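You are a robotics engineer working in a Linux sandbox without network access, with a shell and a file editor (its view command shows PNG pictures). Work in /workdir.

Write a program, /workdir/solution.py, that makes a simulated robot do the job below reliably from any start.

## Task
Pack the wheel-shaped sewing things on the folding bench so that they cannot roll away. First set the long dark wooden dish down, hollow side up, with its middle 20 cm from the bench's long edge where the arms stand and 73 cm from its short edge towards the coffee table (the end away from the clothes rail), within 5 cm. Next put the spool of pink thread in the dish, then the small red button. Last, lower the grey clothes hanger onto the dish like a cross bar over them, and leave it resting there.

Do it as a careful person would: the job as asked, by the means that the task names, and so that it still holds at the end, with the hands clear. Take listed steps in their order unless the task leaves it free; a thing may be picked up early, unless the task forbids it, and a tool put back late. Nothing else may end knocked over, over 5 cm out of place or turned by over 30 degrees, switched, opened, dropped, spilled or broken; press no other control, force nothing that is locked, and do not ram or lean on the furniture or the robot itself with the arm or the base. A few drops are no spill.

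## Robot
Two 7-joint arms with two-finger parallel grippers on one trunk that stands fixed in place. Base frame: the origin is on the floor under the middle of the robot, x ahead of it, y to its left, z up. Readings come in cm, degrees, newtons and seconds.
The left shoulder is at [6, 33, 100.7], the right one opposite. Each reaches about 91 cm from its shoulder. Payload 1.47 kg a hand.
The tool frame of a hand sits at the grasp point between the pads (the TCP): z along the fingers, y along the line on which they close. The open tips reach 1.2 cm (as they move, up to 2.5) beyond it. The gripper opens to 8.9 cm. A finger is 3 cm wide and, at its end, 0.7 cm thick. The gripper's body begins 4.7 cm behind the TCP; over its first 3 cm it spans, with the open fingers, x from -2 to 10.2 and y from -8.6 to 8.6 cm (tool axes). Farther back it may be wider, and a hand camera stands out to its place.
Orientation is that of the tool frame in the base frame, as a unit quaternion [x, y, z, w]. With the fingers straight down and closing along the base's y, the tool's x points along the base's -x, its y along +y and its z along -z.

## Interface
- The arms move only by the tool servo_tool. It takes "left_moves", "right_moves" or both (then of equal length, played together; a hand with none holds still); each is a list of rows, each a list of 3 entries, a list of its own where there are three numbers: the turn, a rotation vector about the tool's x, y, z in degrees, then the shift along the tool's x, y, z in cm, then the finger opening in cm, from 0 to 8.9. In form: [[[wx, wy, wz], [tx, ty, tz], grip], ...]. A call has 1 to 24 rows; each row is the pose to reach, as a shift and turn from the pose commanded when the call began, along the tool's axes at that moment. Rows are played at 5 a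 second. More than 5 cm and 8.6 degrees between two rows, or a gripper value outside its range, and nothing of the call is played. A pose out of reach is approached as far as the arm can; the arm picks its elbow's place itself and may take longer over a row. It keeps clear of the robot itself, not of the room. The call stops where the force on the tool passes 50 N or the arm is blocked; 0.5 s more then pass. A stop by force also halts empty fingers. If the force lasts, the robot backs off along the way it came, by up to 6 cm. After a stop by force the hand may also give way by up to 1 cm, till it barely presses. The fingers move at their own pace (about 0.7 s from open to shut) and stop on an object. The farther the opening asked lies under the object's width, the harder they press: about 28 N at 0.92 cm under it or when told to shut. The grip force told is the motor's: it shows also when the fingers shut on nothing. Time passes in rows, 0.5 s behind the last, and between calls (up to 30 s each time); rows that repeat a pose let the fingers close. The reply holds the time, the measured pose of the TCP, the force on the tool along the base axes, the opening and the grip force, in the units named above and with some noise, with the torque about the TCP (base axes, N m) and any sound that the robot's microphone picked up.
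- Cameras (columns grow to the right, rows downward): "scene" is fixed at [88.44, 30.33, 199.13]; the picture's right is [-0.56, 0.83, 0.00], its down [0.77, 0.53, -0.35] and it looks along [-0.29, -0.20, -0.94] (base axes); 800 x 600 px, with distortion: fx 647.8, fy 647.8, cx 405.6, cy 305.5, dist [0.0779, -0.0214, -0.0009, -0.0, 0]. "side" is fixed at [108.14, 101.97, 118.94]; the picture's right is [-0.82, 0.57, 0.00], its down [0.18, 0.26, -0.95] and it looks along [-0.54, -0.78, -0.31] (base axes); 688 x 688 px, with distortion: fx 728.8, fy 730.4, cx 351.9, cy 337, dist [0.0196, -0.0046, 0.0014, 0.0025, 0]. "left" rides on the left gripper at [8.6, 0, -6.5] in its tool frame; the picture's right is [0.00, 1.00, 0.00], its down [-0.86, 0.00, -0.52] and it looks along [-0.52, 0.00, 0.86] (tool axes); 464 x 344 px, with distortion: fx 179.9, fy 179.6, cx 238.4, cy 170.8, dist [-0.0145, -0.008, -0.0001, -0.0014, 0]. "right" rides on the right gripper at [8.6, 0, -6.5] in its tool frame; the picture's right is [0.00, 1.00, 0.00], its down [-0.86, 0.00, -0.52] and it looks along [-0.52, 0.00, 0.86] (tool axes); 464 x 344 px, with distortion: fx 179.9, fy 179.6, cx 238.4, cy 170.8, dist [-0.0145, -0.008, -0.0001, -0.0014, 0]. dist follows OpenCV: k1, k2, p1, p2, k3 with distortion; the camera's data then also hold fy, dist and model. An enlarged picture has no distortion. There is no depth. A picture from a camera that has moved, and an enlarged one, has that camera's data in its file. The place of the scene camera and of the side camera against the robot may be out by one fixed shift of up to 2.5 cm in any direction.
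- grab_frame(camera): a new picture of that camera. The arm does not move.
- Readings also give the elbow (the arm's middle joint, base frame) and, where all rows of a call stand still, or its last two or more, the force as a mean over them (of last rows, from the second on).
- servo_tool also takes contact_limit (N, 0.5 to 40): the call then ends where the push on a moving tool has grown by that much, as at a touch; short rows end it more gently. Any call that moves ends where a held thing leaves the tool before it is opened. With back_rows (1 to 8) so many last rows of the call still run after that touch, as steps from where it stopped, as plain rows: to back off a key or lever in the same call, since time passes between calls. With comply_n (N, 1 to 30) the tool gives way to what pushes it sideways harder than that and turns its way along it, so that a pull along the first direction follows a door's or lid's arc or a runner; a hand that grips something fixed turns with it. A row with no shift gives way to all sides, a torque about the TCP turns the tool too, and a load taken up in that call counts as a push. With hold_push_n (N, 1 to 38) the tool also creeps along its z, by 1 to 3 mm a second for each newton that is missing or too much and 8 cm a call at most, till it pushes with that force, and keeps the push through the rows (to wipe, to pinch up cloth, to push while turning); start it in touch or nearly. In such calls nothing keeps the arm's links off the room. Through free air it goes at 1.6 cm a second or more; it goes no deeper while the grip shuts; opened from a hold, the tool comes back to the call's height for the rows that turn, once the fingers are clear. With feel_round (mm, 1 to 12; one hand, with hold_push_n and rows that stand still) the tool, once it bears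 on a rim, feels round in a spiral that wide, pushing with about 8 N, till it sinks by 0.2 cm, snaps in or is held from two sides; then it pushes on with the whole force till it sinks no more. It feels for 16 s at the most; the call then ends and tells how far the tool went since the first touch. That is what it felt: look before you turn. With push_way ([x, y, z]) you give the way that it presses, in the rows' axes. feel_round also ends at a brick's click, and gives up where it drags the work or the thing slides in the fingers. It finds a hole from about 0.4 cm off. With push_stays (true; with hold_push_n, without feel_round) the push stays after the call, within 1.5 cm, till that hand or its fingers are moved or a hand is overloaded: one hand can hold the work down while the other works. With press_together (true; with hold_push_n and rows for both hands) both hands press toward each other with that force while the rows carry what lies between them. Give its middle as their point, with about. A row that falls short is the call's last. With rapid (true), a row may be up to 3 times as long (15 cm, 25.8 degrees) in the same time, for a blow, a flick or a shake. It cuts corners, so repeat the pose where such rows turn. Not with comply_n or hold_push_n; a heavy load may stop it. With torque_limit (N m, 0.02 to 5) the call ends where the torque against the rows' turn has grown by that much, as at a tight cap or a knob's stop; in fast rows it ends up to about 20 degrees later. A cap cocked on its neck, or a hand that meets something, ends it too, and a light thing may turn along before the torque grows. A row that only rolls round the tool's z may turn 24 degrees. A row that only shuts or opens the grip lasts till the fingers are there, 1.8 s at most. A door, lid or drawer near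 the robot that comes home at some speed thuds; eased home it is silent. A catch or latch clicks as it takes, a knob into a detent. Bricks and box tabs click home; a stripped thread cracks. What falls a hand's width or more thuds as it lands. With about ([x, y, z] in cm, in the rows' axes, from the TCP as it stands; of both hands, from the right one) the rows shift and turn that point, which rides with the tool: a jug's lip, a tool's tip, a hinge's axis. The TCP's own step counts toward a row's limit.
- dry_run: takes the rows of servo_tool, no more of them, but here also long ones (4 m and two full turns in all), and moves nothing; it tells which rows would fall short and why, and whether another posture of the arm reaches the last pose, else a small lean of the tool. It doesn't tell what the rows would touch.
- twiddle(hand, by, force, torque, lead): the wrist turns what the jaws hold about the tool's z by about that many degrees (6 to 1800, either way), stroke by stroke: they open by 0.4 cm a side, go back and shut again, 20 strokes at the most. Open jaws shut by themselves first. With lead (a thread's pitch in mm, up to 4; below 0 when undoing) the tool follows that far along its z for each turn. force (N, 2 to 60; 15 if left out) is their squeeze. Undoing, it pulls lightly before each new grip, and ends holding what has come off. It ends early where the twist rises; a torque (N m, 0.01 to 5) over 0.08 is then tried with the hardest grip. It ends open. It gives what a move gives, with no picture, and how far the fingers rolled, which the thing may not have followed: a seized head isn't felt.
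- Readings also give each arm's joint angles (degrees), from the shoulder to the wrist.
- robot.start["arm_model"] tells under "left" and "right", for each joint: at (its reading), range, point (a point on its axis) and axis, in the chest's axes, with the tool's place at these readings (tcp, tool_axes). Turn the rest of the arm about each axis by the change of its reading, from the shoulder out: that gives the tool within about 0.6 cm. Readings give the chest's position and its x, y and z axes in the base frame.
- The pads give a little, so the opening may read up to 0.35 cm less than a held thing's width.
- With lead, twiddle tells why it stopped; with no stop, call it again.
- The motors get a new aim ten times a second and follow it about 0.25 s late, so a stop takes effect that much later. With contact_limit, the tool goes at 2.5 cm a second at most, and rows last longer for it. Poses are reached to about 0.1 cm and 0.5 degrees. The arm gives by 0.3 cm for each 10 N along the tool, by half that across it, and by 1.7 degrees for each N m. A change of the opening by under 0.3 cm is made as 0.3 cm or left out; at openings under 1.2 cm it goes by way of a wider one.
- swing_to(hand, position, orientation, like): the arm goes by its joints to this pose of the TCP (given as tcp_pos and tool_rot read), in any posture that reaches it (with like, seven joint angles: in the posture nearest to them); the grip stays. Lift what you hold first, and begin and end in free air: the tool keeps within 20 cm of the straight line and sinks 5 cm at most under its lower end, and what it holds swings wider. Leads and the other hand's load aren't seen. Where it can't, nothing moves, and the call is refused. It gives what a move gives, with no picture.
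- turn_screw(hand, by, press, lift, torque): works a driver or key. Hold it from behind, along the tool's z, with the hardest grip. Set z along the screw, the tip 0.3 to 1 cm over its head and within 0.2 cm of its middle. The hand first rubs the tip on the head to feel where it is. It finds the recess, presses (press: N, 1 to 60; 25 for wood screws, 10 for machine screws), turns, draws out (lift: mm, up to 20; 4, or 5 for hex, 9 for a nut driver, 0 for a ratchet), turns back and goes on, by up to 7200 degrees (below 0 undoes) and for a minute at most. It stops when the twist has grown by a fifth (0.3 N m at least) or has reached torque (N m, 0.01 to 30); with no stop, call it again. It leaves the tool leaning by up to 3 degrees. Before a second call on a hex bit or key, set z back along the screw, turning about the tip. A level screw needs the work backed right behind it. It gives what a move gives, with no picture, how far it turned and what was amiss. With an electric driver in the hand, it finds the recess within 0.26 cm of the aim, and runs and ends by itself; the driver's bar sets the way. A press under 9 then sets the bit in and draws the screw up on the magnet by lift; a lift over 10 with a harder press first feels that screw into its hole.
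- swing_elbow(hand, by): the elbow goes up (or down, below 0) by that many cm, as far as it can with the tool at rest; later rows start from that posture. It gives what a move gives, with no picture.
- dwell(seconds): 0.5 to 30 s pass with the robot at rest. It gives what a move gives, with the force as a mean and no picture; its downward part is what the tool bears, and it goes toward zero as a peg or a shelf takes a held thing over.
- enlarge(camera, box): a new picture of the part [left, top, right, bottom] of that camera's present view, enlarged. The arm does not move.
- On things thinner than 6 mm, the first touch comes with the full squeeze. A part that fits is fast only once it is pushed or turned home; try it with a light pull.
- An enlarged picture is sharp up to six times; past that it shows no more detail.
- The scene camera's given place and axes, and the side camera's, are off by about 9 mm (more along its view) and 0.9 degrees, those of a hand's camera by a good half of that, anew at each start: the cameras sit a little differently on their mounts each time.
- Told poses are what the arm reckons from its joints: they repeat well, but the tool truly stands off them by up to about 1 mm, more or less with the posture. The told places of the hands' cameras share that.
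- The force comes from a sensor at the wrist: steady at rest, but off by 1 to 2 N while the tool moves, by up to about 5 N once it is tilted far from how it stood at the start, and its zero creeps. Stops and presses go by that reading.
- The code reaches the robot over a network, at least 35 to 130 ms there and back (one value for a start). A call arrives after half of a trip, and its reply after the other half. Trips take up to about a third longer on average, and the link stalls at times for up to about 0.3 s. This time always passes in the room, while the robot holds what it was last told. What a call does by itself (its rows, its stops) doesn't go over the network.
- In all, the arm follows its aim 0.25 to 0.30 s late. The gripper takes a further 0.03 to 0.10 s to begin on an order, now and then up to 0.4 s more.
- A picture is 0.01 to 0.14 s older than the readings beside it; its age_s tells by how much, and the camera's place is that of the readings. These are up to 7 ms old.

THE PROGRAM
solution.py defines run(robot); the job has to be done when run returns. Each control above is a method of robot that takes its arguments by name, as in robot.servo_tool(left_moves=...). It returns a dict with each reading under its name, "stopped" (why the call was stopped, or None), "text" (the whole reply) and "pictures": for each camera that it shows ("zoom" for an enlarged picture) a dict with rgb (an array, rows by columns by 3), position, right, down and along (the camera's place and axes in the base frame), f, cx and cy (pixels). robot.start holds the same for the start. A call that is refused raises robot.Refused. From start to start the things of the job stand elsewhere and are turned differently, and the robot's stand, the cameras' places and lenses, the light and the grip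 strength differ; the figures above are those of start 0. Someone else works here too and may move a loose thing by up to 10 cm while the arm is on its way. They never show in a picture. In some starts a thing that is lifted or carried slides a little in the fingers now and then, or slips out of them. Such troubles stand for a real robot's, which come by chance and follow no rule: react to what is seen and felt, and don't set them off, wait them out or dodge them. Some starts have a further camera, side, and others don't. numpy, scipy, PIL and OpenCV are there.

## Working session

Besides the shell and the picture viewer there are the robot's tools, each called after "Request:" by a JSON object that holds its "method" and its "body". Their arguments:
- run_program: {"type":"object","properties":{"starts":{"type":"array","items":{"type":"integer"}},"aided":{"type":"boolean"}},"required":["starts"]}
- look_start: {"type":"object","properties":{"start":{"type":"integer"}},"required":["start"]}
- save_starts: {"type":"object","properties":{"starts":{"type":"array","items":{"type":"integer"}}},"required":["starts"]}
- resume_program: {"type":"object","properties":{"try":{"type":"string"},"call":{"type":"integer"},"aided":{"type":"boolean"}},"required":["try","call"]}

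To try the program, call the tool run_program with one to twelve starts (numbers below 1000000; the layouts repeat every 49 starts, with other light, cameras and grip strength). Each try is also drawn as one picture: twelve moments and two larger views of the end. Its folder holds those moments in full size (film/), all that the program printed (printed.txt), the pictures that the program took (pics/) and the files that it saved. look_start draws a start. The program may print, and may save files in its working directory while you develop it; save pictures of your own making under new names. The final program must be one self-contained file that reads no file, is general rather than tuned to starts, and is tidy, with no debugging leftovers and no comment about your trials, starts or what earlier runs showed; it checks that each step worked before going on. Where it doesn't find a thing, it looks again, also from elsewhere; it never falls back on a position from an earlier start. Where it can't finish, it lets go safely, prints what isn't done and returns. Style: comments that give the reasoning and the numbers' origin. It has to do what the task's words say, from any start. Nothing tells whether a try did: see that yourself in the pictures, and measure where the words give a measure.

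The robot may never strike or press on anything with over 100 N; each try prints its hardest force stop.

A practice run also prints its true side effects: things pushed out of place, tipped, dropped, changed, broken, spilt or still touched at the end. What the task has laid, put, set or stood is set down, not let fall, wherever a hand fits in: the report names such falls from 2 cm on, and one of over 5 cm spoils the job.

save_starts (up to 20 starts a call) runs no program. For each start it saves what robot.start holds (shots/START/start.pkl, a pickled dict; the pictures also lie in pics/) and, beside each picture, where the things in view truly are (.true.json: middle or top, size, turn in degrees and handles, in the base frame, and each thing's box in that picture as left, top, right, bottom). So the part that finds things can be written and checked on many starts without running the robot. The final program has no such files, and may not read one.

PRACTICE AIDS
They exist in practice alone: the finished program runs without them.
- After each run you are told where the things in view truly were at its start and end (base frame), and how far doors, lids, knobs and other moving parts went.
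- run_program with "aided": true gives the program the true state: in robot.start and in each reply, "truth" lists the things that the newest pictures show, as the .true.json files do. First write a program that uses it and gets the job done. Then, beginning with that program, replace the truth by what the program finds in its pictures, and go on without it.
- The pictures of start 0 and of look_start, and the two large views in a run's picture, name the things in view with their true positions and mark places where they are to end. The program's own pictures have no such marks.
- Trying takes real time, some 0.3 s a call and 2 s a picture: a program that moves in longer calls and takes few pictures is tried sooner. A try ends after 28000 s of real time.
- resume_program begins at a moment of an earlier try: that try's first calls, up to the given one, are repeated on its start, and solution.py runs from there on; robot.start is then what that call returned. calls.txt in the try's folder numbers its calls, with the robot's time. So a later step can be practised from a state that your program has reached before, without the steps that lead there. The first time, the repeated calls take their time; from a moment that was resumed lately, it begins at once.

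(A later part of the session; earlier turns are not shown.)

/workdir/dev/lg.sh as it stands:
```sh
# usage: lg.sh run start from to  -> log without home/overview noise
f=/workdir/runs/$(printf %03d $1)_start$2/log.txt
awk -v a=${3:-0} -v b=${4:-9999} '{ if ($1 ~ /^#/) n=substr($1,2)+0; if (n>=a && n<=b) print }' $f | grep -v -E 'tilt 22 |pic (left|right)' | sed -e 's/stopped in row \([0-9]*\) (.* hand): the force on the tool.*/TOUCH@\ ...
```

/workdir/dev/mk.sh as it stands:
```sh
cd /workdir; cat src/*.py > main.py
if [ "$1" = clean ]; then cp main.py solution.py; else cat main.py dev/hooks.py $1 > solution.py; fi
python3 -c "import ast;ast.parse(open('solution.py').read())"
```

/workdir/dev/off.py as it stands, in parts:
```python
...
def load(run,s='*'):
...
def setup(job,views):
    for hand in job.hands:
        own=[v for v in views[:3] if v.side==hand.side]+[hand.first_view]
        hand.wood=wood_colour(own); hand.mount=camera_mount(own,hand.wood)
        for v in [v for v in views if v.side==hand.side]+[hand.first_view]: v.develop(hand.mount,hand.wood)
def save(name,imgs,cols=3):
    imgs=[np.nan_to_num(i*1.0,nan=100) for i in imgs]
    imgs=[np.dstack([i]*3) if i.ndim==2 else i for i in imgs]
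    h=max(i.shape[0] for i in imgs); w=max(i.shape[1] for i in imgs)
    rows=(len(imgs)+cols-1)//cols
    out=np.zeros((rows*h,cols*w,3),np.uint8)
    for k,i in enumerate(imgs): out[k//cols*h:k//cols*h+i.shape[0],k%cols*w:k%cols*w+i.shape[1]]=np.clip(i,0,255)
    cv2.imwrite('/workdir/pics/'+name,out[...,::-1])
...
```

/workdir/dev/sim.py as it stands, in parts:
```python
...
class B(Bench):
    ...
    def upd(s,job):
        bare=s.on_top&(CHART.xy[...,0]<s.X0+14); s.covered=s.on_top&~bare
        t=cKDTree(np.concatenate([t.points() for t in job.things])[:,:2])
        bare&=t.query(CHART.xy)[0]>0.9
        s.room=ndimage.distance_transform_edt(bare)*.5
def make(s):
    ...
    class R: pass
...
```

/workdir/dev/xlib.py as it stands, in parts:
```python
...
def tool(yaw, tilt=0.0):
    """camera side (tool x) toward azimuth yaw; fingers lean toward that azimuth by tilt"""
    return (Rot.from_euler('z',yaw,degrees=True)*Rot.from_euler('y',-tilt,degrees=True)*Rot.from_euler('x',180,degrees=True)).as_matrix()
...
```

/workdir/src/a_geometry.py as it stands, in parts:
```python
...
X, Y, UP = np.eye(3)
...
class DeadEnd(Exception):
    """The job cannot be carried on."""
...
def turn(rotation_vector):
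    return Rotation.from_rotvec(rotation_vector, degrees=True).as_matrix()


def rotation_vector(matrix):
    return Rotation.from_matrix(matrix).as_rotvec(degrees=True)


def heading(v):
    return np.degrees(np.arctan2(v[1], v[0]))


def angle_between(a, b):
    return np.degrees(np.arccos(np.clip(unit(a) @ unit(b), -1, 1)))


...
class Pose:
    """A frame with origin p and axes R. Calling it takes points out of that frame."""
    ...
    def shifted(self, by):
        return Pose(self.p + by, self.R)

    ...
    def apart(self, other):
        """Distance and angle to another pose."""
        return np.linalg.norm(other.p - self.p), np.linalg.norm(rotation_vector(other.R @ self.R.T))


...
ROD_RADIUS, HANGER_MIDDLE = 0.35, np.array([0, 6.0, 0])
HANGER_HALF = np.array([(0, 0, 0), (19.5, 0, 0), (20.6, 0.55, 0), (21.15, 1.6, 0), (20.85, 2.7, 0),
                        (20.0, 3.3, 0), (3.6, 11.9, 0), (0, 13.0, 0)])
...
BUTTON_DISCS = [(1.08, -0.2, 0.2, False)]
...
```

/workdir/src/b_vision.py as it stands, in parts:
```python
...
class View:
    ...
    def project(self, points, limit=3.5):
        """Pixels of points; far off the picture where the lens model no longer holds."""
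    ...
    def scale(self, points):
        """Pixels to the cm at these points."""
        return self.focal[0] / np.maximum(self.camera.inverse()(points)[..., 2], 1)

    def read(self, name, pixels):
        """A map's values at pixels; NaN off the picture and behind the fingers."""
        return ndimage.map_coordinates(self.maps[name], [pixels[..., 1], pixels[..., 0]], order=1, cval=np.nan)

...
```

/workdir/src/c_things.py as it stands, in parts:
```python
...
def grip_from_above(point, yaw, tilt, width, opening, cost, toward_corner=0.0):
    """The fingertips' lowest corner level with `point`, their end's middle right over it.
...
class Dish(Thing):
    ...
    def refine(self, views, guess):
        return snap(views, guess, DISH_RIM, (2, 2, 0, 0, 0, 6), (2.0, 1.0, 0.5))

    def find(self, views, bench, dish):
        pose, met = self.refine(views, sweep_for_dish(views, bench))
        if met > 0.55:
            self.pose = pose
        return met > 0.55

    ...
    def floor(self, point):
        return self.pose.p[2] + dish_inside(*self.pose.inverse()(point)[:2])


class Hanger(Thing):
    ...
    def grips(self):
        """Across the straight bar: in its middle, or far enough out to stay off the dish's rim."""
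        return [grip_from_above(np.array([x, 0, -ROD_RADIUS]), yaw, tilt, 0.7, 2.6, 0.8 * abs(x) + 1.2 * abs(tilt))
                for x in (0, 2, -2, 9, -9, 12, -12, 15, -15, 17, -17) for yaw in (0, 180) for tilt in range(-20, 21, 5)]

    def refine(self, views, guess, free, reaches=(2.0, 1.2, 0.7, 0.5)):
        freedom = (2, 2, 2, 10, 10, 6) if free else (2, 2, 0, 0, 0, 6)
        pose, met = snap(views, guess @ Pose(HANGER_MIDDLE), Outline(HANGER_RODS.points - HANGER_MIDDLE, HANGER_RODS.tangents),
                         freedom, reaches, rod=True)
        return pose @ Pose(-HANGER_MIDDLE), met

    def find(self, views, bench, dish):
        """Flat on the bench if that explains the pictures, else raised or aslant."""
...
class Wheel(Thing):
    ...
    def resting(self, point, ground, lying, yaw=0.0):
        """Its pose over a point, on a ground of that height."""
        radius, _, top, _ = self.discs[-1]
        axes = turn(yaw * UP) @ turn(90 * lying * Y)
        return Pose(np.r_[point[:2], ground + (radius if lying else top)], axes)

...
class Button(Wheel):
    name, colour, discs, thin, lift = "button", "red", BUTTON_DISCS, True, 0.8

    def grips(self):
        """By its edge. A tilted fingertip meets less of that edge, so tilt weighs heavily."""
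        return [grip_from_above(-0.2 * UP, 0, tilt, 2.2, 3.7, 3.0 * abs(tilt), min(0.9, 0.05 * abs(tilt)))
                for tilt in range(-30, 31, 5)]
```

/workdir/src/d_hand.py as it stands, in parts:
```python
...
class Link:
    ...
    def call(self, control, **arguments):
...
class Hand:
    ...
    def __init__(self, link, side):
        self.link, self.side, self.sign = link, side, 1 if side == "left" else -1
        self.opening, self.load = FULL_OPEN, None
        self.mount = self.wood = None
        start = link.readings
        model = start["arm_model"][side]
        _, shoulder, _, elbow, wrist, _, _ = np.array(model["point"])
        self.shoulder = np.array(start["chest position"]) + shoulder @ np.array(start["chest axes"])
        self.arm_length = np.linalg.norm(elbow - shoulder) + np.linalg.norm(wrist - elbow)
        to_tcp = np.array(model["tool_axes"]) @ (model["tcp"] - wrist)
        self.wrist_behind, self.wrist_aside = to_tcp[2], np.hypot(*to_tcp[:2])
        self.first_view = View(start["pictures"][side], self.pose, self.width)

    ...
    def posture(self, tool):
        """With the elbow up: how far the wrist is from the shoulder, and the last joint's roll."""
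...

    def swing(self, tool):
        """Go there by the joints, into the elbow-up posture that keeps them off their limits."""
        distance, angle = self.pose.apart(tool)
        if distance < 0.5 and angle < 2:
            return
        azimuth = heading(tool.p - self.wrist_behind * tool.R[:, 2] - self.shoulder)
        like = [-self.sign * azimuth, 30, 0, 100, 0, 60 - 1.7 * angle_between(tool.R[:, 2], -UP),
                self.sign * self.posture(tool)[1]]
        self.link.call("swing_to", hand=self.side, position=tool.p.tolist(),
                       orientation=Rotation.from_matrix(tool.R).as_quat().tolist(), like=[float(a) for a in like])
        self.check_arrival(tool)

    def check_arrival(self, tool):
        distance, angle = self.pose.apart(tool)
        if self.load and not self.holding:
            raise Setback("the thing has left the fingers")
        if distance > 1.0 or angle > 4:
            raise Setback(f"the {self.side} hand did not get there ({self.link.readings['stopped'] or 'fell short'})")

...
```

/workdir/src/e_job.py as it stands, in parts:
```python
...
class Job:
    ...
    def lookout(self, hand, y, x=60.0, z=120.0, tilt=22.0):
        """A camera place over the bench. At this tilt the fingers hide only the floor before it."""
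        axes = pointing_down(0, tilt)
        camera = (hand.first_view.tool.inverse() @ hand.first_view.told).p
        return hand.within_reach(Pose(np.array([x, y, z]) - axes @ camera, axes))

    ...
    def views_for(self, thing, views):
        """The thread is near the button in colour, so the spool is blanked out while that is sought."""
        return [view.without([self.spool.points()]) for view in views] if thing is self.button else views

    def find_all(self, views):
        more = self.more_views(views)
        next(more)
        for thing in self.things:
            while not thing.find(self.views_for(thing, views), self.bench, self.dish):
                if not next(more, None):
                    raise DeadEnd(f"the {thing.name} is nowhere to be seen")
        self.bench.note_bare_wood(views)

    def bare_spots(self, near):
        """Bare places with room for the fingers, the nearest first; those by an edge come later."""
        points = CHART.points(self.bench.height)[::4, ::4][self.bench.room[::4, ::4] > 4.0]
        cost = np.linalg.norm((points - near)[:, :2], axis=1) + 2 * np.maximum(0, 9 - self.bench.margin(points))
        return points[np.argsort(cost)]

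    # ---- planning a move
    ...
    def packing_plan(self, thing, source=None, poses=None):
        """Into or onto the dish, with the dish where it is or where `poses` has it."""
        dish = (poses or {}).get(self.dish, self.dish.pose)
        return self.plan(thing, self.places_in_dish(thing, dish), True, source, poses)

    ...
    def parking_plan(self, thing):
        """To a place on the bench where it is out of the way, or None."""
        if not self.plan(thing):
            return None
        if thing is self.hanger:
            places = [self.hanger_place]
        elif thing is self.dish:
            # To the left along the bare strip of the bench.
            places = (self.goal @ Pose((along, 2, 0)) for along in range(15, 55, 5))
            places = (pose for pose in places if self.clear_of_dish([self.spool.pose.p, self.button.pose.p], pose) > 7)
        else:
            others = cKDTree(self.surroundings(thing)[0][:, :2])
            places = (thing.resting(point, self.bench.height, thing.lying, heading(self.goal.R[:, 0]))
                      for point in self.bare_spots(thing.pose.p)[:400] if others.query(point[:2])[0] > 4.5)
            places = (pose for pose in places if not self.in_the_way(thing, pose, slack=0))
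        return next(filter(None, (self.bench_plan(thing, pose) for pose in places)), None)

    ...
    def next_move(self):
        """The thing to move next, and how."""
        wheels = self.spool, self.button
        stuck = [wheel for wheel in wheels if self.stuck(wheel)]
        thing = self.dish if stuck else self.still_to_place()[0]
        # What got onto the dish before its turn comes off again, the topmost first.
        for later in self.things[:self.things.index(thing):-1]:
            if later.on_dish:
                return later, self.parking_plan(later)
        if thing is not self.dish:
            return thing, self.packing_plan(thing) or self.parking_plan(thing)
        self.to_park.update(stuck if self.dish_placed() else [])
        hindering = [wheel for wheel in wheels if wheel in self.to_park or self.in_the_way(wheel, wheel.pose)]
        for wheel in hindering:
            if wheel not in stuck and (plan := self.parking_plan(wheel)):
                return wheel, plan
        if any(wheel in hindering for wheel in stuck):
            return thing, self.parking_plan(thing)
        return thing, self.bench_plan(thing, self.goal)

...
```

Request:
{"method": "resume_program", "body": {"try": "011_start2", "call": 21}}

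```text
start 2: the program ran to its end; ended at 73 s after 10 calls; force stops 0; side effects: none; picture: runs/012_start2/film.png
truly, at the start (base frame, cm): wooden dish middle [56.0, 42.8, 80.6], turned -106.0 degrees; front of the bench top [60.0, -5.0, 76.0], turned -90.0 degrees; thread spool middle [57.4, -4.2, 78.1], turned -44.0 degrees; button middle [50.6, 5.9, 76.2], turned -32.0 degrees; clothes hanger middle [54.2, -45.0, 76.4], turned -90.0 degrees
truly, at the end (base frame, cm): wooden dish middle [56.0, 42.8, 80.6], turned -106.0 degrees; front of the bench top [60.0, -5.0, 76.0], turned -90.0 degrees; thread spool middle [57.4, -4.2, 78.1], turned -44.0 degrees; button middle [50.6, 5.9, 76.2], turned -32.0 degrees; clothes hanger middle [54.2, -45.0, 76.4], turned -90.0 degrees; lint wad middle [75.0, 60.5, 76.4], turned -90.0 degrees; lint wad middle [83.0, 61.3, 76.3], turned -37.0 degrees
[-48, 8, 0, 143, -84, -51, 124] -> [-43.6, 7.8, -5.0, 142.7, -84.1, -52.5, 124.8] 43.2 time_s: 43.2
left_tcp_pos: [50.11, 46.6, 96.14]
left_tool_rot: [0.691, 0.522, 0.3, 0.401]
left_contact_force: [0.5, -0.5, -2.7]
left_wrist_torque: [-0.2, -0.14, 0.15]
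left_grip_width: 8.89
left_grip_f
back [-17.1, -21.3, 2.5, 142.2, 12.4, 35.2, -23.1]
[-39, 10, 0, 145, -60, -50, 100] -> [-44.2, 7.8, -4.2, 142.7, -83.8, -52.3, 124.5] 50.7 time_s: 50.7
left_tcp_pos: [50.16, 46.62, 96.18]
left_tool_rot: [0.691, 0.522, 0.302, 0.4]
left_contact_force: [0.5, -0.8, -2.0]
left_wrist_torque: [-0.15, -0.07, 0.19]
left_grip_width: 8.89
left_grip
back [-17.1, -21.2, 2.6, 142.0, 12.0, 35.4, -22.7]
[-39, 10, 0, 145, 0, -50, 47] -> [40.8, -35.7, -60.4, 149.7, 82.3, 7.3, -33.4] 56.6 time_s: 56.6
left_tcp_pos: [50.14, 46.64, 96.09]
left_tool_rot: [0.692, 0.521, 0.299, 0.4]
left_contact_force: [0.3, -0.4, -2.1]
left_wrist_torque: [-0.18, -0.1, 0.15]
left_grip_width: 8.89
left_grip_
back [-17.0, -21.0, 2.5, 142.0, 12.2, 35.4, -22.9]
[-39, 30, 0, 100, 0, -41, 47] -> [-51.6, 13.8, 9.9, 139.7, -76.5, -47.0, 119.9] 62.4 time_s: 62.4
left_tcp_pos: [54.17, 45.55, 94.18]
left_tool_rot: [0.691, 0.523, 0.3, 0.399]
left_contact_force: [0.2, -0.5, -2.3]
left_wrist_torque: [-0.17, -0.12, 0.17]
left_grip_width: 8.89
left_grip
back [-17.4, -21.3, 2.9, 142.3, 12.2, 35.2, -22.8]
[-39, 30, 0, 100, 0, -41, 47] -> [-101.4, 34.7, 69.4, 142.4, -61.3, -20.9, 93.0] 69.2 time_s: 69.2
left_tcp_pos: [57.08, 44.63, 94.2]
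left_tool_rot: [0.691, 0.521, 0.301, 0.4]
left_contact_force: [0.2, -0.5, -2.0]
left_wrist_torque: [-0.16, -0.09, 0.16]
left_grip_width: 8.89
left_grip_
back [-17.8, -21.3, 3.4, 142.1, 12.2, 35.5, -22.9]
```

```bash
cd /workdir && sh dev/lg.sh 11 18 130 400 | grep -v snap | tail -60; cat > dev/v1.py <<'E'
import sys; sys.path.insert(0,'/workdir/dev')
from off import *
job,views=load(11,18); setup(job,views)
imgs=[]
T={t['name']:t for v in views[-9:] for t in v.truth}
print(T['button'],T['thread spool'])
for v in views[-9:]:
    c=v.project(np.array(T['button']['centre'])); s=v.scale(np.array(T['button']['centre']))
    M=np.array([[10,0,160-10*c[0]],[0,10,160-10*c[1]]],float)
    im=cv2.warpAffine(v.rgb,M,(320,320),flags=cv2.INTER_CUBIC); cv2.circle(im,(160,160),int(10*s*1.1),(0,255,0),1)
    imgs.append(im)
save('o.png',imgs,5)
E
python3 dev/v1.py
```

```text
   #130 t248.6 servo left [56.15, 12.93, 78.52] yaw -15 tilt 0 F[1.1, -0.1, 2.2] w2.16 q[8, 29, 15, 112, -11, 41, 14] 
   #131 t250.4 servo left [56.15, 12.94, 79.88] yaw -15 tilt 0 F[0.6, 0.3, 0.0] w2.16 q[8, 27, 15, 111, -10, 43, 14] held [-0.26, 0.01, 2.38] tilt 0 
   #132 t253.6 servo left [63.18, 6.07, 84.6] yaw -58 tilt 0 F[0.4, 0.2, -0.2] w1.2 q[9, 40, 22, 83, -16, 60, -23] held [1.8, -4.06, 6.31] tilt 12 stopped in row 13 (left hand): the held thing left the tool; th
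Looking again: the thing has left the fingers.
   #133 t255.6 servo left [63.21, 6.05, 89.58] yaw -58 tilt 0 F[0.4, 0.4, 0.2] w1.2 q[9, 37, 23, 79, -15, 66, -24] 
   #134 t257.4 servo left [63.26, 6.03, 96.16] yaw -58 tilt 0 F[0.6, 0.3, 0.2] w1.2 q[10, 35, 23, 72, -14, 75, -25] 
   #135 t259.0 servo left [63.26, 6.03, 96.11] yaw -58 tilt 0 F[0.4, 0.2, 0.0] w8.88 q[10, 35, 23, 72, -14, 76, -25] 
   #142 t269.7 swing left [65.45, 11.97, 103.52] yaw -0 tilt 15 F[0.6, 0.4, -0.2] w8.88 q[30, 20, -11, 85, -2, 62, 21] 
   #145 t272.9 swing right [65.12, -11.96, 103.45] yaw -0 tilt 15 F[0.2, 0.5, 0.3] w8.84 q[30, 19, -10, 86, -2, 61, 21] 
   #148 t278.1 swing left [48.71, 12.03, 95.33] yaw -0 tilt 55 F[0.6, 0.1, 0.2] w8.88 q[37, 5, 17, 143, 81, -43, -40] 
   #151 t284.4 swing right [48.53, -11.85, 95.0] yaw -0 tilt 55 F[-0.4, -0.3, 0.4] w8.84 q[31, 5, 23, 144, 80, -44, -39] 
   #154 t289.6 swing left [50.03, 58.11, 105.49] yaw -0 tilt 25 F[0.6, 0.3, 0.0] w8.88 q[-32, -10, -2, 121, 18, 50, -44] 
   #157 t293.4 swing right [49.81, -57.95, 105.36] yaw -0 tilt 25 F[-0.1, -0.3, 0.5] w8.84 q[-34, -10, -1, 121, 19, 50, -44] 
Stopped, for the button is nowhere to be seen. Not in place: button, hanger
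{'name': 'button', 'centre': [67.6, 6.7, 78.3], 'size': [2.2, 2.1, 0.4], 'yaw': 58.0, 'tilt': 12, 'foot_top_z': [77.8, 78.8]} {'name': 'thread spool', 'centre': [68.2, 7.0, 79.4], 'size': [2.8, 2.8, 4.3], 'yaw': 2.0, 'tilt': 89, 'foot_top_z': [77.8, 80.9]}
```

View /workdir/pics/o.png

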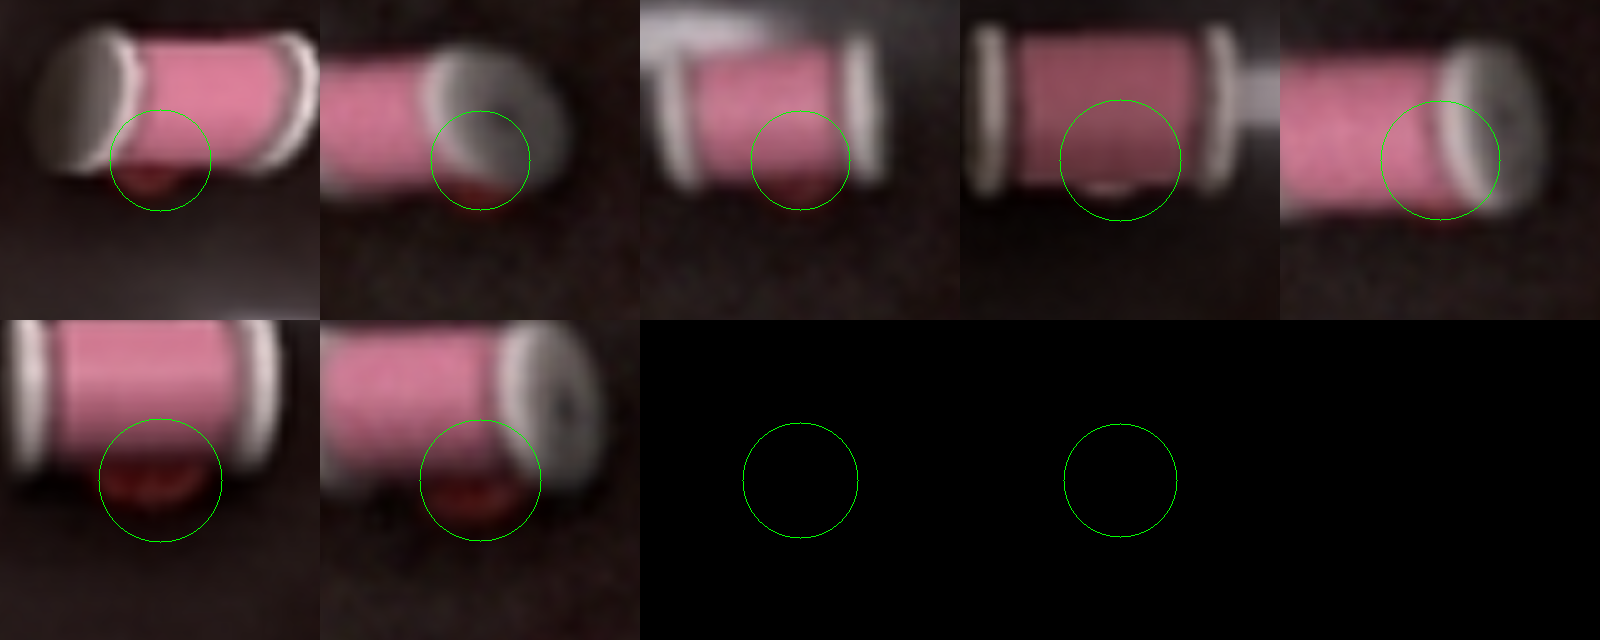

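```bash
cd /workdir && python3 - <<'E'
p='src/d_hand.py'; s=open(p).read()
s=s.replace('''        model = start["arm_model"][side]
        _, shoulder, _, elbow, wrist, _, _ = np.array(model["point"])
        self.shoulder = np.array(start["chest position"]) + shoulder @ np.array(start["chest axes"])
''','''        self.model = model = start["arm_model"][side]
        self.chest = Pose(start["chest position"], np.array(start["chest axes"]).T)
        _, shoulder, _, elbow, wrist, _, _ = np.array(model["point"])
        self.shoulder = self.chest(shoulder)
''')
a=s.index("    def swing(self, tool):"); b=s.index("    def check_arrival")
s=s[:a]+'''    def tool_at(self, angles):
        """Where the arm model puts the tool at these joint angles."""
        pose = self.chest
        for angle, at, point, axis in zip(angles, *(np.array(self.model[key]) for key in ("at", "point", "axis"))):
            pose = pose @ Pose(point, turn((angle - at) * axis)) @ Pose(-point)
        return pose @ Pose(self.model["tcp"], np.array(self.model["tool_axes"]).T)

    def elbow_up(self, tool):
        """Joint angles for a pose with the elbow up, which keeps them far from their stops.

        A rough guess is refined on the arm model; the third joint, which swings the elbow out, is held near 0.
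        """
        azimuth = heading(tool.p - self.wrist_behind * tool.R[:, 2] - self.shoulder)
        guess = np.array([-self.sign * azimuth, 30, 0, 100, 0, 60 - 1.7 * angle_between(tool.R[:, 2], -UP),
                          self.sign * self.posture(tool)[1]])
        low, high = np.array(self.model["range"]).T

        def misses(angles):
            at = self.tool_at(angles)
            return np.r_[at.p - tool.p, 0.3 * rotation_vector(at.R @ tool.R.T), 0.003 * (angles - guess), 0.02 * angles[2]]

        return least_squares(misses, np.clip(guess, low + 1, high - 1), bounds=(low, high), max_nfev=40).x

    def swing(self, tool):
        distance, angle = self.pose.apart(tool)
        if distance > 0.5 or angle > 2:
            self.link.call("swing_to", hand=self.side, position=tool.p.tolist(), like=self.elbow_up(tool).tolist(),
                           orientation=Rotation.from_matrix(tool.R).as_quat().tolist())
            self.check_arrival(tool)

'''+s[b:]
open(p,'w').write(s)

p='src/c_things.py'; s=open(p).read()
a=s.index('''        """Across the straight bar: in its middle'''); b=s.index("    def refine(self, views, guess, free")
s=s[:a]+'''        """Across a rod: in the bar's middle, or far enough out to stay off the dish's rim.

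        The slanted arms are taken only clear of the strap hooks, which lie 10 to 14.5 cm out.
        """
        outer, inner = HANGER_HALF[5:7]
        places = [(x, 0.0, 0.0, 0.8 * abs(x)) for x in (0, 2, -2, 9, -9, 12, -12, 15, -15, 17, -17)]
        places += [(side * x, np.interp(x, *np.c_[inner, outer][:2]), side * heading(outer - inner), 0.8 * x + 4)
                   for x in (8.5, 17) for side in (1, -1)]
        return [grip_from_above(np.array([x, y, -ROD_RADIUS]), yaw + way, tilt, 0.7, 2.6, cost + 1.2 * abs(tilt))
                for x, y, yaw, cost in places for way in (0, 180) for tilt in range(-20, 21, 5)]

'''+s[b:]
s=s.replace('''    name, colour, discs, thin, lift = "button", "red", BUTTON_DISCS, True, 0.8
''','''    name, colour, discs, thin, lift = "button", "red", BUTTON_DISCS, True, 0.8
    hidden = False  # out of sight, and perhaps under the spool
''')
open(p,'w').write(s)

p='src/e_job.py'; s=open(p).read()
s=s.replace('''        next(more)
        for thing in self.things:
            while not thing.find(self.views_for(thing, views), self.bench, self.dish):
                if not next(more, None):
                    raise DeadEnd(f"the {thing.name} is nowhere to be seen")
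''','''        next(more)
        self.button.hidden = False
        for thing in self.things:
            while not thing.find(self.views_for(thing, views), self.bench, self.dish):
                if next(more, None):
                    continue
                if thing is not self.button or not self.spool.on_dish:
                    raise DeadEnd(f"the {thing.name} is nowhere to be seen")
                # Both gather in the dish's hollow, where the spool can roll over the button.
                thing.hidden, thing.on_dish = True, False
                thing.pose = thing.resting(self.spool.pose.p, self.dish.floor(self.spool.pose.p), False)
                break
''')
s=s.replace('''            places = [self.hanger_place]
''','''            # Where it lay at first, or nearer the robot, where the arm has more reach to spare.
            places = (self.hanger_place.shifted(-nearer * self.bench.frame.R[:, 0]) for nearer in (0, 2, 4))
            places = (pose for pose in places if pose.apart(thing.pose)[0] > 1.5 and self.packing_plan(thing, pose))
''')
s=s.replace('''        wheels = self.spool, self.button
        stuck =''','''        if self.button.hidden:
            cover = self.hanger if self.hanger.on_dish else self.spool
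            return cover, self.parking_plan(cover)
        wheels = self.spool, self.button
        stuck =''')
open(p,'w').write(s)
E
sh dev/mk.sh; cat > dev/t1.py <<'E'
import sys; sys.path.insert(0,'/workdir/dev')
from sim import *
for s in (24,33,7):
  for dx in (0,1,2,3):
    job=make(s); job.dish.pose=job.goal.shifted(dx*X)
    job.spool.pose=job.dish.pose@Pose((0,0,4.3)); job.button.pose=job.dish.pose@Pose((-5.2,0,2.7)); job.spool.on_dish=job.button.on_dish=True
    job.bench.upd(job)
    t,p=job.next_move()
    print(s,dx,t.name,p and (p.hand.side,round(p.cost),p.on_dish,np.round(p.grip.tool.p,1),round(angle_between(p.grip.tool.R[:,2],-UP))))
job=make(2)
import time
for h in job.hands:
  for T in (job.lookout(h,38*h.sign),job.lookout(h,0),job.lookout(h,15*h.sign,42,106,55)):
    t=time.time(); q=h.elbow_up(T); print(np.round(q),np.round(h.tool_at(q).apart(T),2),time.time()-t)
E
python3 dev/t1.py
```

```text
24 0 hanger ('right', 54, True, array([-9.2,  8.9,  2.4]), 20)
24 1 hanger ('right', 54, True, array([-9.2,  8.9,  2.4]), 20)
24 2 hanger ('right', 54, True, array([-9.2,  8.9,  2.4]), 20)
24 3 hanger ('right', 54, True, array([-9.2,  8.9,  2.4]), 20)
33 0 hanger ('right', 54, True, array([-9.2,  8.9,  2.4]), 20)
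33 1 hanger ('right', 54, True, array([-9.2,  8.9,  2.4]), 20)
33 2 hanger ('right', 54, True, array([-9.2,  8.9,  2.4]), 20)
33 3 hanger ('right', 54, True, array([-9.2,  8.9,  2.4]), 20)
7 0 hanger ('right', 33, True, array([-12. ,   0. ,   2.1]), 0)
7 1 hanger ('right', 36, True, array([-12.2,   0. ,   2.2]), 5)
7 2 hanger ('right', 39, True, array([-12.2,   0. ,   2.2]), 5)
7 3 hanger ('right', 43, True, array([-12.2,   0. ,   2.2]), 5)
[ -7. -15.  -0. 117.   3.  56.  -8.] [0. 0.] 0.01136326789855957
[ 39.   7.  -0.  92. -15.  65.  44.] [0.   0.01] 0.011706352233886719
[ 54.   4.   0. 144.  80. -42. -39.] [0.   0.04] 0.014471292495727539
[ -7. -15.  -0. 117.   3.  56.  -8.] [0. 0.] 0.010208368301391602
[ 39.   7.  -0.  92. -15.  65.  44.] [0.   0.01] 0.011577367782592773
[ 53.   4.   0. 144.  80. -42. -39.] [0.   0.04] 0.014686346054077148
```

Request:
{"method": "run_program", "body": {"starts": [1,2,11,24,33,8,26,18], "aided": true}}

```text
start 1: the program ran to its end; ended at 254 s after 128 calls; force stops 0; side effects: none; picture: runs/013_start1/film.png
truly, at the start (base frame, cm): wooden dish middle [56.6, 35.8, 80.6], turned -111.0 degrees; front of the bench top [60.0, 5.0, 76.0], turned -90.0 degrees; thread spool middle [57.1, 9.7, 78.1], turned 44.0 degrees; button middle [57.1, 2.9, 76.2], turned -138.0 degrees; clothes hanger middle [54.2, -35.0, 76.4], turned -90.0 degrees
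truly, at the end (base frame, cm): wooden dish middle [66.8, 12.6, 80.6], turned -89.0 degrees; front of the bench top [60.0, 5.0, 76.0], turned -90.0 degrees; thread spool middle [66.8, 12.8, 80.3], turned 41.0 degrees; button middle [67.1, 10.2, 78.5], turned 177.0 degrees; clothes hanger middle [67.0, 15.3, 81.2], turned -179.0 degrees; guest towel middle [83.5, -40.8, 76.8], its own corners [[79.7, -22.8, 76.5], [75.8, -51.7, 76.3], [87.1, -58.4, 76.3], [91.3, -29.8, 77.7]], 41% lying open
s D S B [the thing has left the fingers] H => Done

start 2: the program ran to its end; ended at 243 s after 126 calls; force stops 0; side effects: none; picture: runs/013_start2/film.png
truly, at the start (base frame, cm): wooden dish middle [56.0, 42.8, 80.6], turned -106.0 degrees; front of the bench top [60.0, -5.0, 76.0], turned -90.0 degrees; thread spool middle [57.4, -4.2, 78.1], turned -44.0 degrees; button middle [50.6, 5.9, 76.2], turned -32.0 degrees; clothes hanger middle [54.2, -45.0, 76.4], turned -90.0 degrees
truly, at the end (base frame, cm): wooden dish middle [67.5, 2.6, 80.6], turned -89.0 degrees; front of the bench top [60.0, -5.0, 76.0], turned -90.0 degrees; thread spool middle [67.5, 2.5, 80.3], turned -58.0 degrees; button middle [67.3, -0.2, 78.5], turned -12.0 degrees; clothes hanger middle [67.4, 5.5, 81.2], turned -178.0 degrees
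D S [the spool has been moved] S B H => Done

start 11: the program ran to its end; ended at 294 s after 152 calls; force stops 0; side effects: none; picture: runs/013_start11/film.png
truly, at the start (base frame, cm): wooden dish middle [59.0, 41.2, 80.6], turned 73.0 degrees; front of the bench top [60.0, -5.0, 76.0], turned -90.0 degrees; thread spool middle [57.3, -7.4, 78.1], turned -92.0 degrees; button middle [71.0, -1.1, 76.2], turned -120.0 degrees; clothes hanger middle [54.2, -45.0, 76.4], turned -90.0 degrees
truly, at the end (base frame, cm): wooden dish middle [67.3, 2.8, 80.6], turned 89.0 degrees; front of the bench top [60.0, -5.0, 76.0], turned -90.0 degrees; thread spool middle [67.3, 3.0, 80.3], turned -79.0 degrees; button middle [67.6, 0.5, 78.5], turned -43.0 degrees; clothes hanger middle [67.4, 5.3, 81.2], turned 178.0 degrees
b [the fingers did not close on the button] b D S B H => Done

start 24: the program ran to its end; ended at 310 s after 155 calls; force stops 0; side effects: none; picture: runs/013_start24/film.png
truly, at the start (base frame, cm): wooden dish middle [68.9, 20.4, 80.6], turned 114.0 degrees; front of the bench top [70.0, -5.0, 76.0], turned -90.0 degrees; thread spool middle [59.7, -11.3, 78.1], turned 174.0 degrees; button middle [76.6, -9.9, 76.2], turned -166.0 degrees; clothes hanger middle [64.2, -45.0, 76.4], turned -90.0 degrees
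truly, at the end (base frame, cm): wooden dish middle [77.1, 2.5, 80.6], turned 88.0 degrees; front of the bench top [70.0, -5.0, 76.0], turned -90.0 degrees; thread spool middle [77.2, 2.5, 80.3], turned -169.0 degrees; button middle [77.4, -0.1, 78.5], turned 165.0 degrees; clothes hanger middle [77.4, 5.2, 81.3], turned 176.0 degrees
b D S B h H => Done

start 33: the program ran to its end; ended at 340 s after 176 calls; force stops 0; side effects: none; picture: runs/013_start33/film.png
truly, at the start (base frame, cm): wooden dish middle [75.9, 32.1, 80.6], turned -95.0 degrees; front of the bench top [70.0, -5.0, 76.0], turned -90.0 degrees; thread spool middle [74.4, -6.4, 78.1], turned 29.0 degrees; button middle [76.6, -1.7, 76.2], turned -46.0 degrees; clothes hanger middle [64.2, -45.0, 76.4], turned -90.0 degrees
truly, at the end (base frame, cm): wooden dish middle [77.2, 2.4, 80.6], turned -90.0 degrees; front of the bench top [70.0, -5.0, 76.0], turned -90.0 degrees; thread spool middle [77.2, 2.5, 80.3], turned 28.0 degrees; button middle [77.4, 0.2, 78.5], turned -64.0 degrees; clothes hanger middle [77.3, 5.6, 81.3], turned 180.0 degrees
s b D S B h H => Done

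start 8: the program ran to its end; ended at 247 s after 125 calls; force stops 0; side effects: none; picture: runs/013_start8/film.png
truly, at the start (base frame, cm): wooden dish middle [60.3, 36.4, 80.6], turned 104.0 degrees; front of the bench top [60.0, 0.0, 76.0], turned -90.0 degrees; thread spool middle [67.2, -5.5, 78.1], turned -101.0 degrees; button middle [49.4, 10.0, 76.2], turned 16.0 degrees; clothes hanger middle [54.2, -40.0, 76.4], turned -90.0 degrees
truly, at the end (base frame, cm): wooden dish middle [66.9, 7.5, 80.6], turned 94.0 degrees; front of the bench top [60.0, 0.0, 76.0], turned -90.0 degrees; thread spool middle [67.3, 7.6, 80.2], turned -86.0 degrees; button middle [67.5, 2.7, 78.7], turned -36.0 degrees; clothes hanger middle [66.8, 10.7, 81.2], turned -176.0 degrees
s [the spool has been moved] D S B H => Done

start 26: the program ran to its end; ended at 325 s after 166 calls; force stops 0; side effects: none; picture: runs/013_start26/film.png
truly, at the start (base frame, cm): wooden dish middle [60.3, 29.5, 80.6], turned -92.0 degrees; front of the bench top [65.0, 5.0, 76.0], turned -90.0 degrees; thread spool middle [66.5, -5.5, 78.1], turned -31.0 degrees; button middle [73.1, -5.9, 76.2], turned 152.0 degrees; clothes hanger middle [59.2, -35.0, 76.4], turned -90.0 degrees
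truly, at the end (base frame, cm): wooden dish middle [72.4, 12.8, 80.6], turned -92.0 degrees; front of the bench top [65.0, 5.0, 76.0], turned -90.0 degrees; thread spool middle [72.5, 12.8, 80.3], turned -13.0 degrees; button middle [72.7, 10.2, 78.5], turned -88.0 degrees; clothes hanger middle [72.5, 15.8, 81.2], turned 178.0 degrees
s [the spool is no longer where it was] s b D S B H => Done

start 18: the program ran to its end; ended at 349 s after 188 calls; force stops 0; side effects: none; picture: runs/013_start18/film.png
truly, at the start (base frame, cm): wooden dish middle [60.3, 31.2, 80.6], turned 119.0 degrees; front of the bench top [60.0, 0.0, 76.0], turned -90.0 degrees; thread spool middle [51.0, 3.4, 78.1], turned 91.0 degrees; button middle [52.5, 6.6, 76.2], turned 86.0 degrees; clothes hanger middle [54.2, -40.0, 76.4], turned -90.0 degrees
truly, at the end (base frame, cm): wooden dish middle [67.3, 7.8, 80.6], turned 91.0 degrees; front of the bench top [60.0, 0.0, 76.0], turned -90.0 degrees; thread spool middle [67.4, 7.7, 80.3], turned 110.0 degrees; button middle [67.4, 5.2, 78.5], turned 117.0 degrees; clothes hanger middle [67.4, 11.1, 81.3], turned -179.0 degrees
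s [the spool has been moved] b D S B [the thing has left the fingers] B [the button is no longer where it was] B [the button is no longer where it was] B H => Done
```

```bash
cd /workdir && echo == 1; sh dev/lg.sh 13 1 | grep -v snap | grep -A22 'PLAN.*button' | head -40; echo == 11;  sh dev/lg.sh 13 11 | grep -v snap | grep -A14 'PLAN.*button' | head -48
```

```text
== 1
PLAN (0.1s) button left cost 24 from [56.96, 3.05, 78.55] yaw 15 tilt 0 to [66.88, 7.58, 81.11] yaw -89 tilt 0 on True
   #86 t172.7 swing left [56.94, 3.03, 96.0] yaw 15 tilt 0 F[0.1, -0.6, -0.3] w8.88 q[30, 24, 1, 86, 0, 70, 46] 
   #87 t175.1 servo left [57.03, 3.02, 84.68] yaw 15 tilt 0 F[0.3, -0.7, -0.1] w3.73 q[30, 30, 1, 96, 0, 53, 45] 
  CHECK button [57.03, 2.82, 76.3] yaw 0.0 sc 0.70 | err [-0.07, -0.08] z 76.2 yaw -138.0 tilt 0
   #89 t176.6 servo left [56.99, 2.84, 84.56] yaw 15 tilt 0 F[0.5, -0.1, -0.2] w3.73 q[30, 31, 1, 95, -1, 54, 46] 
   #90 t181.8 servo left [57.07, 2.79, 78.45] yaw 15 tilt 0 F[0.0, -0.3, 0.5] w3.73 q[30, 36, 1, 97, 0, 46, 46] TOUCH@23
   #91 t183.2 servo left [57.07, 2.78, 78.45] yaw 15 tilt 0 F[0.1, -0.2, 0.2] w3.73 q[30, 36, 1, 97, 0, 46, 46] 
   #92 t184.5 servo left [57.09, 2.77, 78.53] yaw 15 tilt 0 F[0.8, -0.2, 1.7] w2.16 q[30, 36, 1, 97, 0, 46, 46] 
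   #93 t186.7 servo left [57.01, 2.85, 81.49] yaw 15 tilt 0 F[0.5, -0.4, -0.3] w2.16 q[30, 33, 1, 97, 0, 50, 46] held [0.0, -0.06, 2.39] tilt 0 
   #94 t189.8 servo left [61.39, 4.77, 85.77] yaw -30 tilt 0 F[0.4, -0.3, -0.4] w1.24 q[21, 36, 8, 85, -6, 59, 0] held [2.3, -7.55, 7.25] tilt 8 stopped in row 13 (left hand): the held thing left the tool; the 
Looking again: the thing has left the fingers.
   #95 t191.8 servo left [61.39, 4.8, 90.75] yaw -30 tilt 0 F[0.6, -0.6, -0.5] w1.24 q[21, 33, 9, 82, -5, 66, 0] 
   #96 t193.4 servo left [61.37, 4.77, 96.09] yaw -30 tilt 0 F[0.1, -0.6, -0.6] w1.24 q[21, 31, 9, 76, -5, 74, 0] 
   #97 t195.0 servo left [61.38, 4.77, 96.09] yaw -30 tilt 0 F[0.1, -0.5, -0.4] w8.88 q[21, 31, 9, 76, -5, 74, 0] 
FOUND (3.5s)
  dish [66.78, 12.71, 76.1] yaw 91.1 | err [-0.02, 0.11] z 80.6 yaw -89.0 tilt 0
  spool [66.75, 12.74, 80.35] yaw 0.0 ON sc 2.14 | err [-0.05, -0.06] z 80.3 yaw 41.0 tilt 5
  button [67.16, 10.23, 78.51] yaw 0.0 ON sc 1.29 | err [0.06, 0.03] z 78.5 yaw 177.0 tilt 8
  hanger [54.37, -35.0, 76.45] yaw 90.2 tilt 0.0 raised False | err [0.17, 0.0] z 76.4 yaw -90.0 tilt 90
PLAN (0.3s) hanger right cost 19 from [65.13, -37.18, 78.64] yaw 90 tilt 5 to [64.73, 4.2, 83.58] yaw 1 tilt 5 on True
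   #104 t210.0 swing right [65.1, -37.16, 96.06] yaw 90 tilt 5 F[0.0, 0.3, -0.8] w8.88 q[-8, 25, 2, 85, 4, 70, -97] 
   #105 t212.4 servo right [65.15, -37.16, 84.7] yaw 90 tilt 5 F[0.3, 0.0, -0.6] w2.59 q[-6, 31, 0, 95, 6, 55, -99] 
  CHECK hanger [54.32, -35.13, 76.45] yaw 89.8 tilt 0.0 raised False | err [0.12, -0.13] z 76.4 yaw -90.0 tilt 90
== 11
PLAN (0.8s) button right cost 22 from [71.23, -1.19, 78.56] yaw 30 tilt 5 to [56.03, 9.02, 78.56] yaw 30 tilt 5 on False
   #20 t43.9 swing right [67.68, -3.04, 96.11] yaw 30 tilt 5 F[-0.1, -0.3, 0.1] w8.83 q[26, 43, 0, 58, 0, 75, -4] 
   #21 t47.4 servo right [71.21, -1.13, 84.48] yaw 30 tilt 5 F[-0.5, -0.2, -0.2] w3.72 q[26, 59, 0, 49, 0, 67, -4] 
  CHECK button [70.91, -1.12, 76.19] yaw 0.0 sc 0.72 | err [-0.09, -0.02] z 76.2 yaw -120.0 tilt 0
   #23 t48.9 servo right [70.95, -1.08, 84.59] yaw 30 tilt 5 F[0.0, -0.1, 0.1] w3.72 q[26, 58, 1, 49, 0, 68, -4] 
      ~~ button [71.0, -1.1, 76.2] yaw -120.0 tilt 0 -> [64.2, -1.3, 76.2] yaw -120.0 tilt 0
   #24 t54.1 servo right [70.96, -1.09, 78.51] yaw 30 tilt 5 F[-0.8, -0.3, 0.9] w3.72 q[26, 62, 1, 53, 0, 60, -4] TOUCH@23
   #25 t55.5 servo right [70.97, -1.08, 78.51] yaw 30 tilt 5 F[-0.5, 0.0, 0.4] w3.72 q[26, 62, 0, 54, 0, 60, -4] 
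   #26 t56.8 servo right [70.97, -1.06, 78.57] yaw 30 tilt 5 F[0.2, 0.8, 1.6] w1.24 q[26, 62, 1, 53, 0, 60, -4] 
   #27 t58.0 servo right [70.96, -1.06, 78.53] yaw 30 tilt 5 F[-0.3, -0.2, 0.1] w3.72 q[26, 62, 1, 54, 0, 60, -4] 
   #28 t60.2 servo right [70.97, -1.07, 84.56] yaw 30 tilt 5 F[-0.2, -0.1, 0.2] w3.72 q[26, 58, 1, 50, 0, 67, -4] 
   #29 t62.5 servo right [67.4, -2.83, 96.02] yaw 30 tilt 5 F[-0.3, -0.2, 0.0] w3.75 q[26, 42, 1, 60, 0, 73, -3] 
Looking again: the fingers did not close on the button.
   #30 t63.9 servo right [67.4, -2.81, 96.0] yaw 30 tilt 5 F[-0.2, -0.1, 0.2] w8.87 q[26, 42, 1, 59, 0, 74, -3] 
FOUND (1.2s)
--
PLAN (0.9s) button right cost 1 from [64.45, -1.33, 78.44] yaw 30 tilt 0 to [56.0, 9.0, 78.44] yaw 30 tilt 0 on False
   #37 t74.3 swing right [64.44, -1.2, 95.94] yaw 30 tilt 0 F[0.1, 0.5, -0.2] w8.87 q[28, 43, 1, 56, -1, 81, -1] 
   #38 t76.7 servo right [64.48, -1.51, 84.47] yaw 30 tilt 0 F[0.0, -0.1, 0.1] w3.69 q[27, 46, 2, 70, -1, 64, -2] 
  CHECK button [64.23, -1.34, 76.19] yaw 0.0 sc 0.72 | err [0.03, -0.04] z 76.2 yaw -120.0 tilt 0
   #40 t78.3 servo right [64.24, -1.33, 84.45] yaw 30 tilt 0 F[0.1, 0.0, 0.2] w3.69 q[28, 46, 1, 71, -2, 64, 0] 
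   #41 t83.4 servo right [64.21, -1.31, 78.39] yaw 30 tilt 0 F[-0.4, -0.2, 0.6] w3.69 q[28, 50, 2, 74, -2, 56, 0] TOUCH@23
   #42 t84.9 servo right [64.22, -1.3, 78.39] yaw 30 tilt 0 F[-0.3, -0.1, 0.0] w3.69 q[28, 50, 2, 74, -2, 56, 0] 
   #43 t86.3 servo right [64.2, -1.26, 78.47] yaw 30 tilt 0 F[-0.3, 0.6, 1.9] w2.17 q[28, 50, 2, 74, -1, 56, -1] 
   #44 t87.8 servo right [64.2, -1.32, 79.26] yaw 30 tilt 0 F[-0.1, 0.0, 0.1] w2.17 q[28, 49, 2, 74, -1, 57, -1] held [0.01, -0.02, 2.26] tilt 0 
   #45 t90.4 servo right [55.93, 9.1, 79.25] yaw 30 tilt 0 F[-0.2, -0.1, 0.5] w2.17 q[38, 47, 3, 77, -2, 56, 12] held [-0.03, -0.02, 2.25] tilt 0 
   #46 t91.8 servo right [55.96, 9.07, 79.26] yaw 30 tilt 0 F[-0.1, -0.1, 0.5] w2.17 q[38, 47, 3, 77, -2, 56, 12] held [-0.04, -0.06, 2.26] tilt 0 
   #47 t93.8 servo right [55.98, 9.08, 78.48] yaw 30 tilt 0 F[0.0, 0.0, 0.6] w2.17 q[38, 48, 3, 77, -2, 55, 12] held [-0.06, -0.06, 2.28] tilt 0 TOUCH@7
   #48 t95.0 servo right [55.98, 9.09, 78.48] yaw 30 tilt 0 F[0.0, 0.0, 0.1] w3.16 q[38, 48, 3, 77, -2, 55, 12] 
   #49 t97.2 servo right [55.99, 9.01, 84.46] yaw 30 tilt 0 F[-0.2, -0.2, -0.3] w3.16 q[38, 43, 3, 75, -2, 62, 11] 
   #50 t99.3 servo right [55.95, 9.06, 95.98] yaw 30 tilt 0 F[0.1, -0.1, -0.1] w3.16 q[38, 39, 4, 63, -2, 78, 11] 
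--
PLAN (0.2s) button right cost 16 from [56.14, 9.05, 78.44] yaw 0 tilt 0 to [67.23, -2.53, 81.08] yaw 88 tilt 0 on True
   #104 t202.5 swing right [56.16, 9.26, 95.97] yaw 0 tilt 0 F[0.2, -0.2, 0.1] w8.87 q[40, 40, 1, 61, -1, 79, 40] 
   #105 t205.8 servo right [56.13, 8.87, 84.59] yaw -0 tilt 0 F[0.2, 0.0, -0.2] w3.72 q[39, 43, 1, 76, 0, 61, 40] 
  CHECK button [55.87, 9.03, 76.19] yaw 0.0 sc 0.65 | err [-0.03, -0.07] z 76.2 yaw -120.0 tilt 0
   #107 t207.3 servo right [55.84, 9.09, 84.32] yaw 0 tilt 0 F[0.2, -0.1, 0.1] w3.72 q[40, 43, 1, 75, -1, 62, 41] 
   #108 t212.3 servo right [55.87, 9.03, 78.37] yaw -0 tilt 0 F[-0.1, 0.0, 0.5] w3.72 q[40, 48, 1, 77, -1, 55, 41] TOUCH@22
   #109 t213.8 servo right [55.88, 9.04, 78.37] yaw 0 tilt 0 F[0.0, 0.1, 0.0] w3.72 q[40, 48, 1, 77, -1, 55, 41] 
   #110 t215.2 servo right [55.91, 9.01, 78.48] yaw 0 tilt 0 F[0.5, 0.1, 1.7] w2.2 q[40, 48, 1, 77, -1, 55, 41] 
   #111 t216.8 servo right [55.92, 8.96, 79.22] yaw -0 tilt 0 F[0.4, -0.1, 0.1] w2.2 q[40, 47, 1, 77, -1, 56, 41] held [-0.02, -0.04, 2.32] tilt 0 
   #112 t222.3 servo right [57.25, -2.07, 84.29] yaw 88 tilt 0 F[0.1, -0.1, -0.3] w2.2 q[16, 33, 18, 94, -12, 55, -49] held [0.06, 0.04, 2.29] tilt 0 
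   #113 t224.3 servo right [67.23, -2.34, 84.18] yaw 88 tilt 0 F[0.1, 0.0, -0.1] w2.2 q[18, 53, 16, 60, -14, 69, -55] held [-0.05, 0.07, 2.28] tilt 0 
  AIM shift [-0.1, 0.09, 0.0] grip change [0.0, 0.0]
   #116 t225.9 servo right [67.19, -2.47, 84.12] yaw 88 tilt 0 F[0.1, -0.2, 0.1] w2.2 q[18, 53, 16, 61, -14, 68, -55] held [-0.02, 0.01, 2.22] tilt 0 
   #117 t229.6 servo right [67.19, -2.46, 81.62] yaw 87 tilt 0 F[-0.4, 0.4, 0.5] w2.2 q[18, 54, 16, 63, -14, 65, -55] held [0.05, 0.0, 2.32] tilt 0 TOUCH@15
      ~~ button [67.2, -2.4, 79.3] yaw -32.0 tilt 0 -> [67.6, 0.4, 78.4] yaw -43.0 tilt 9
```

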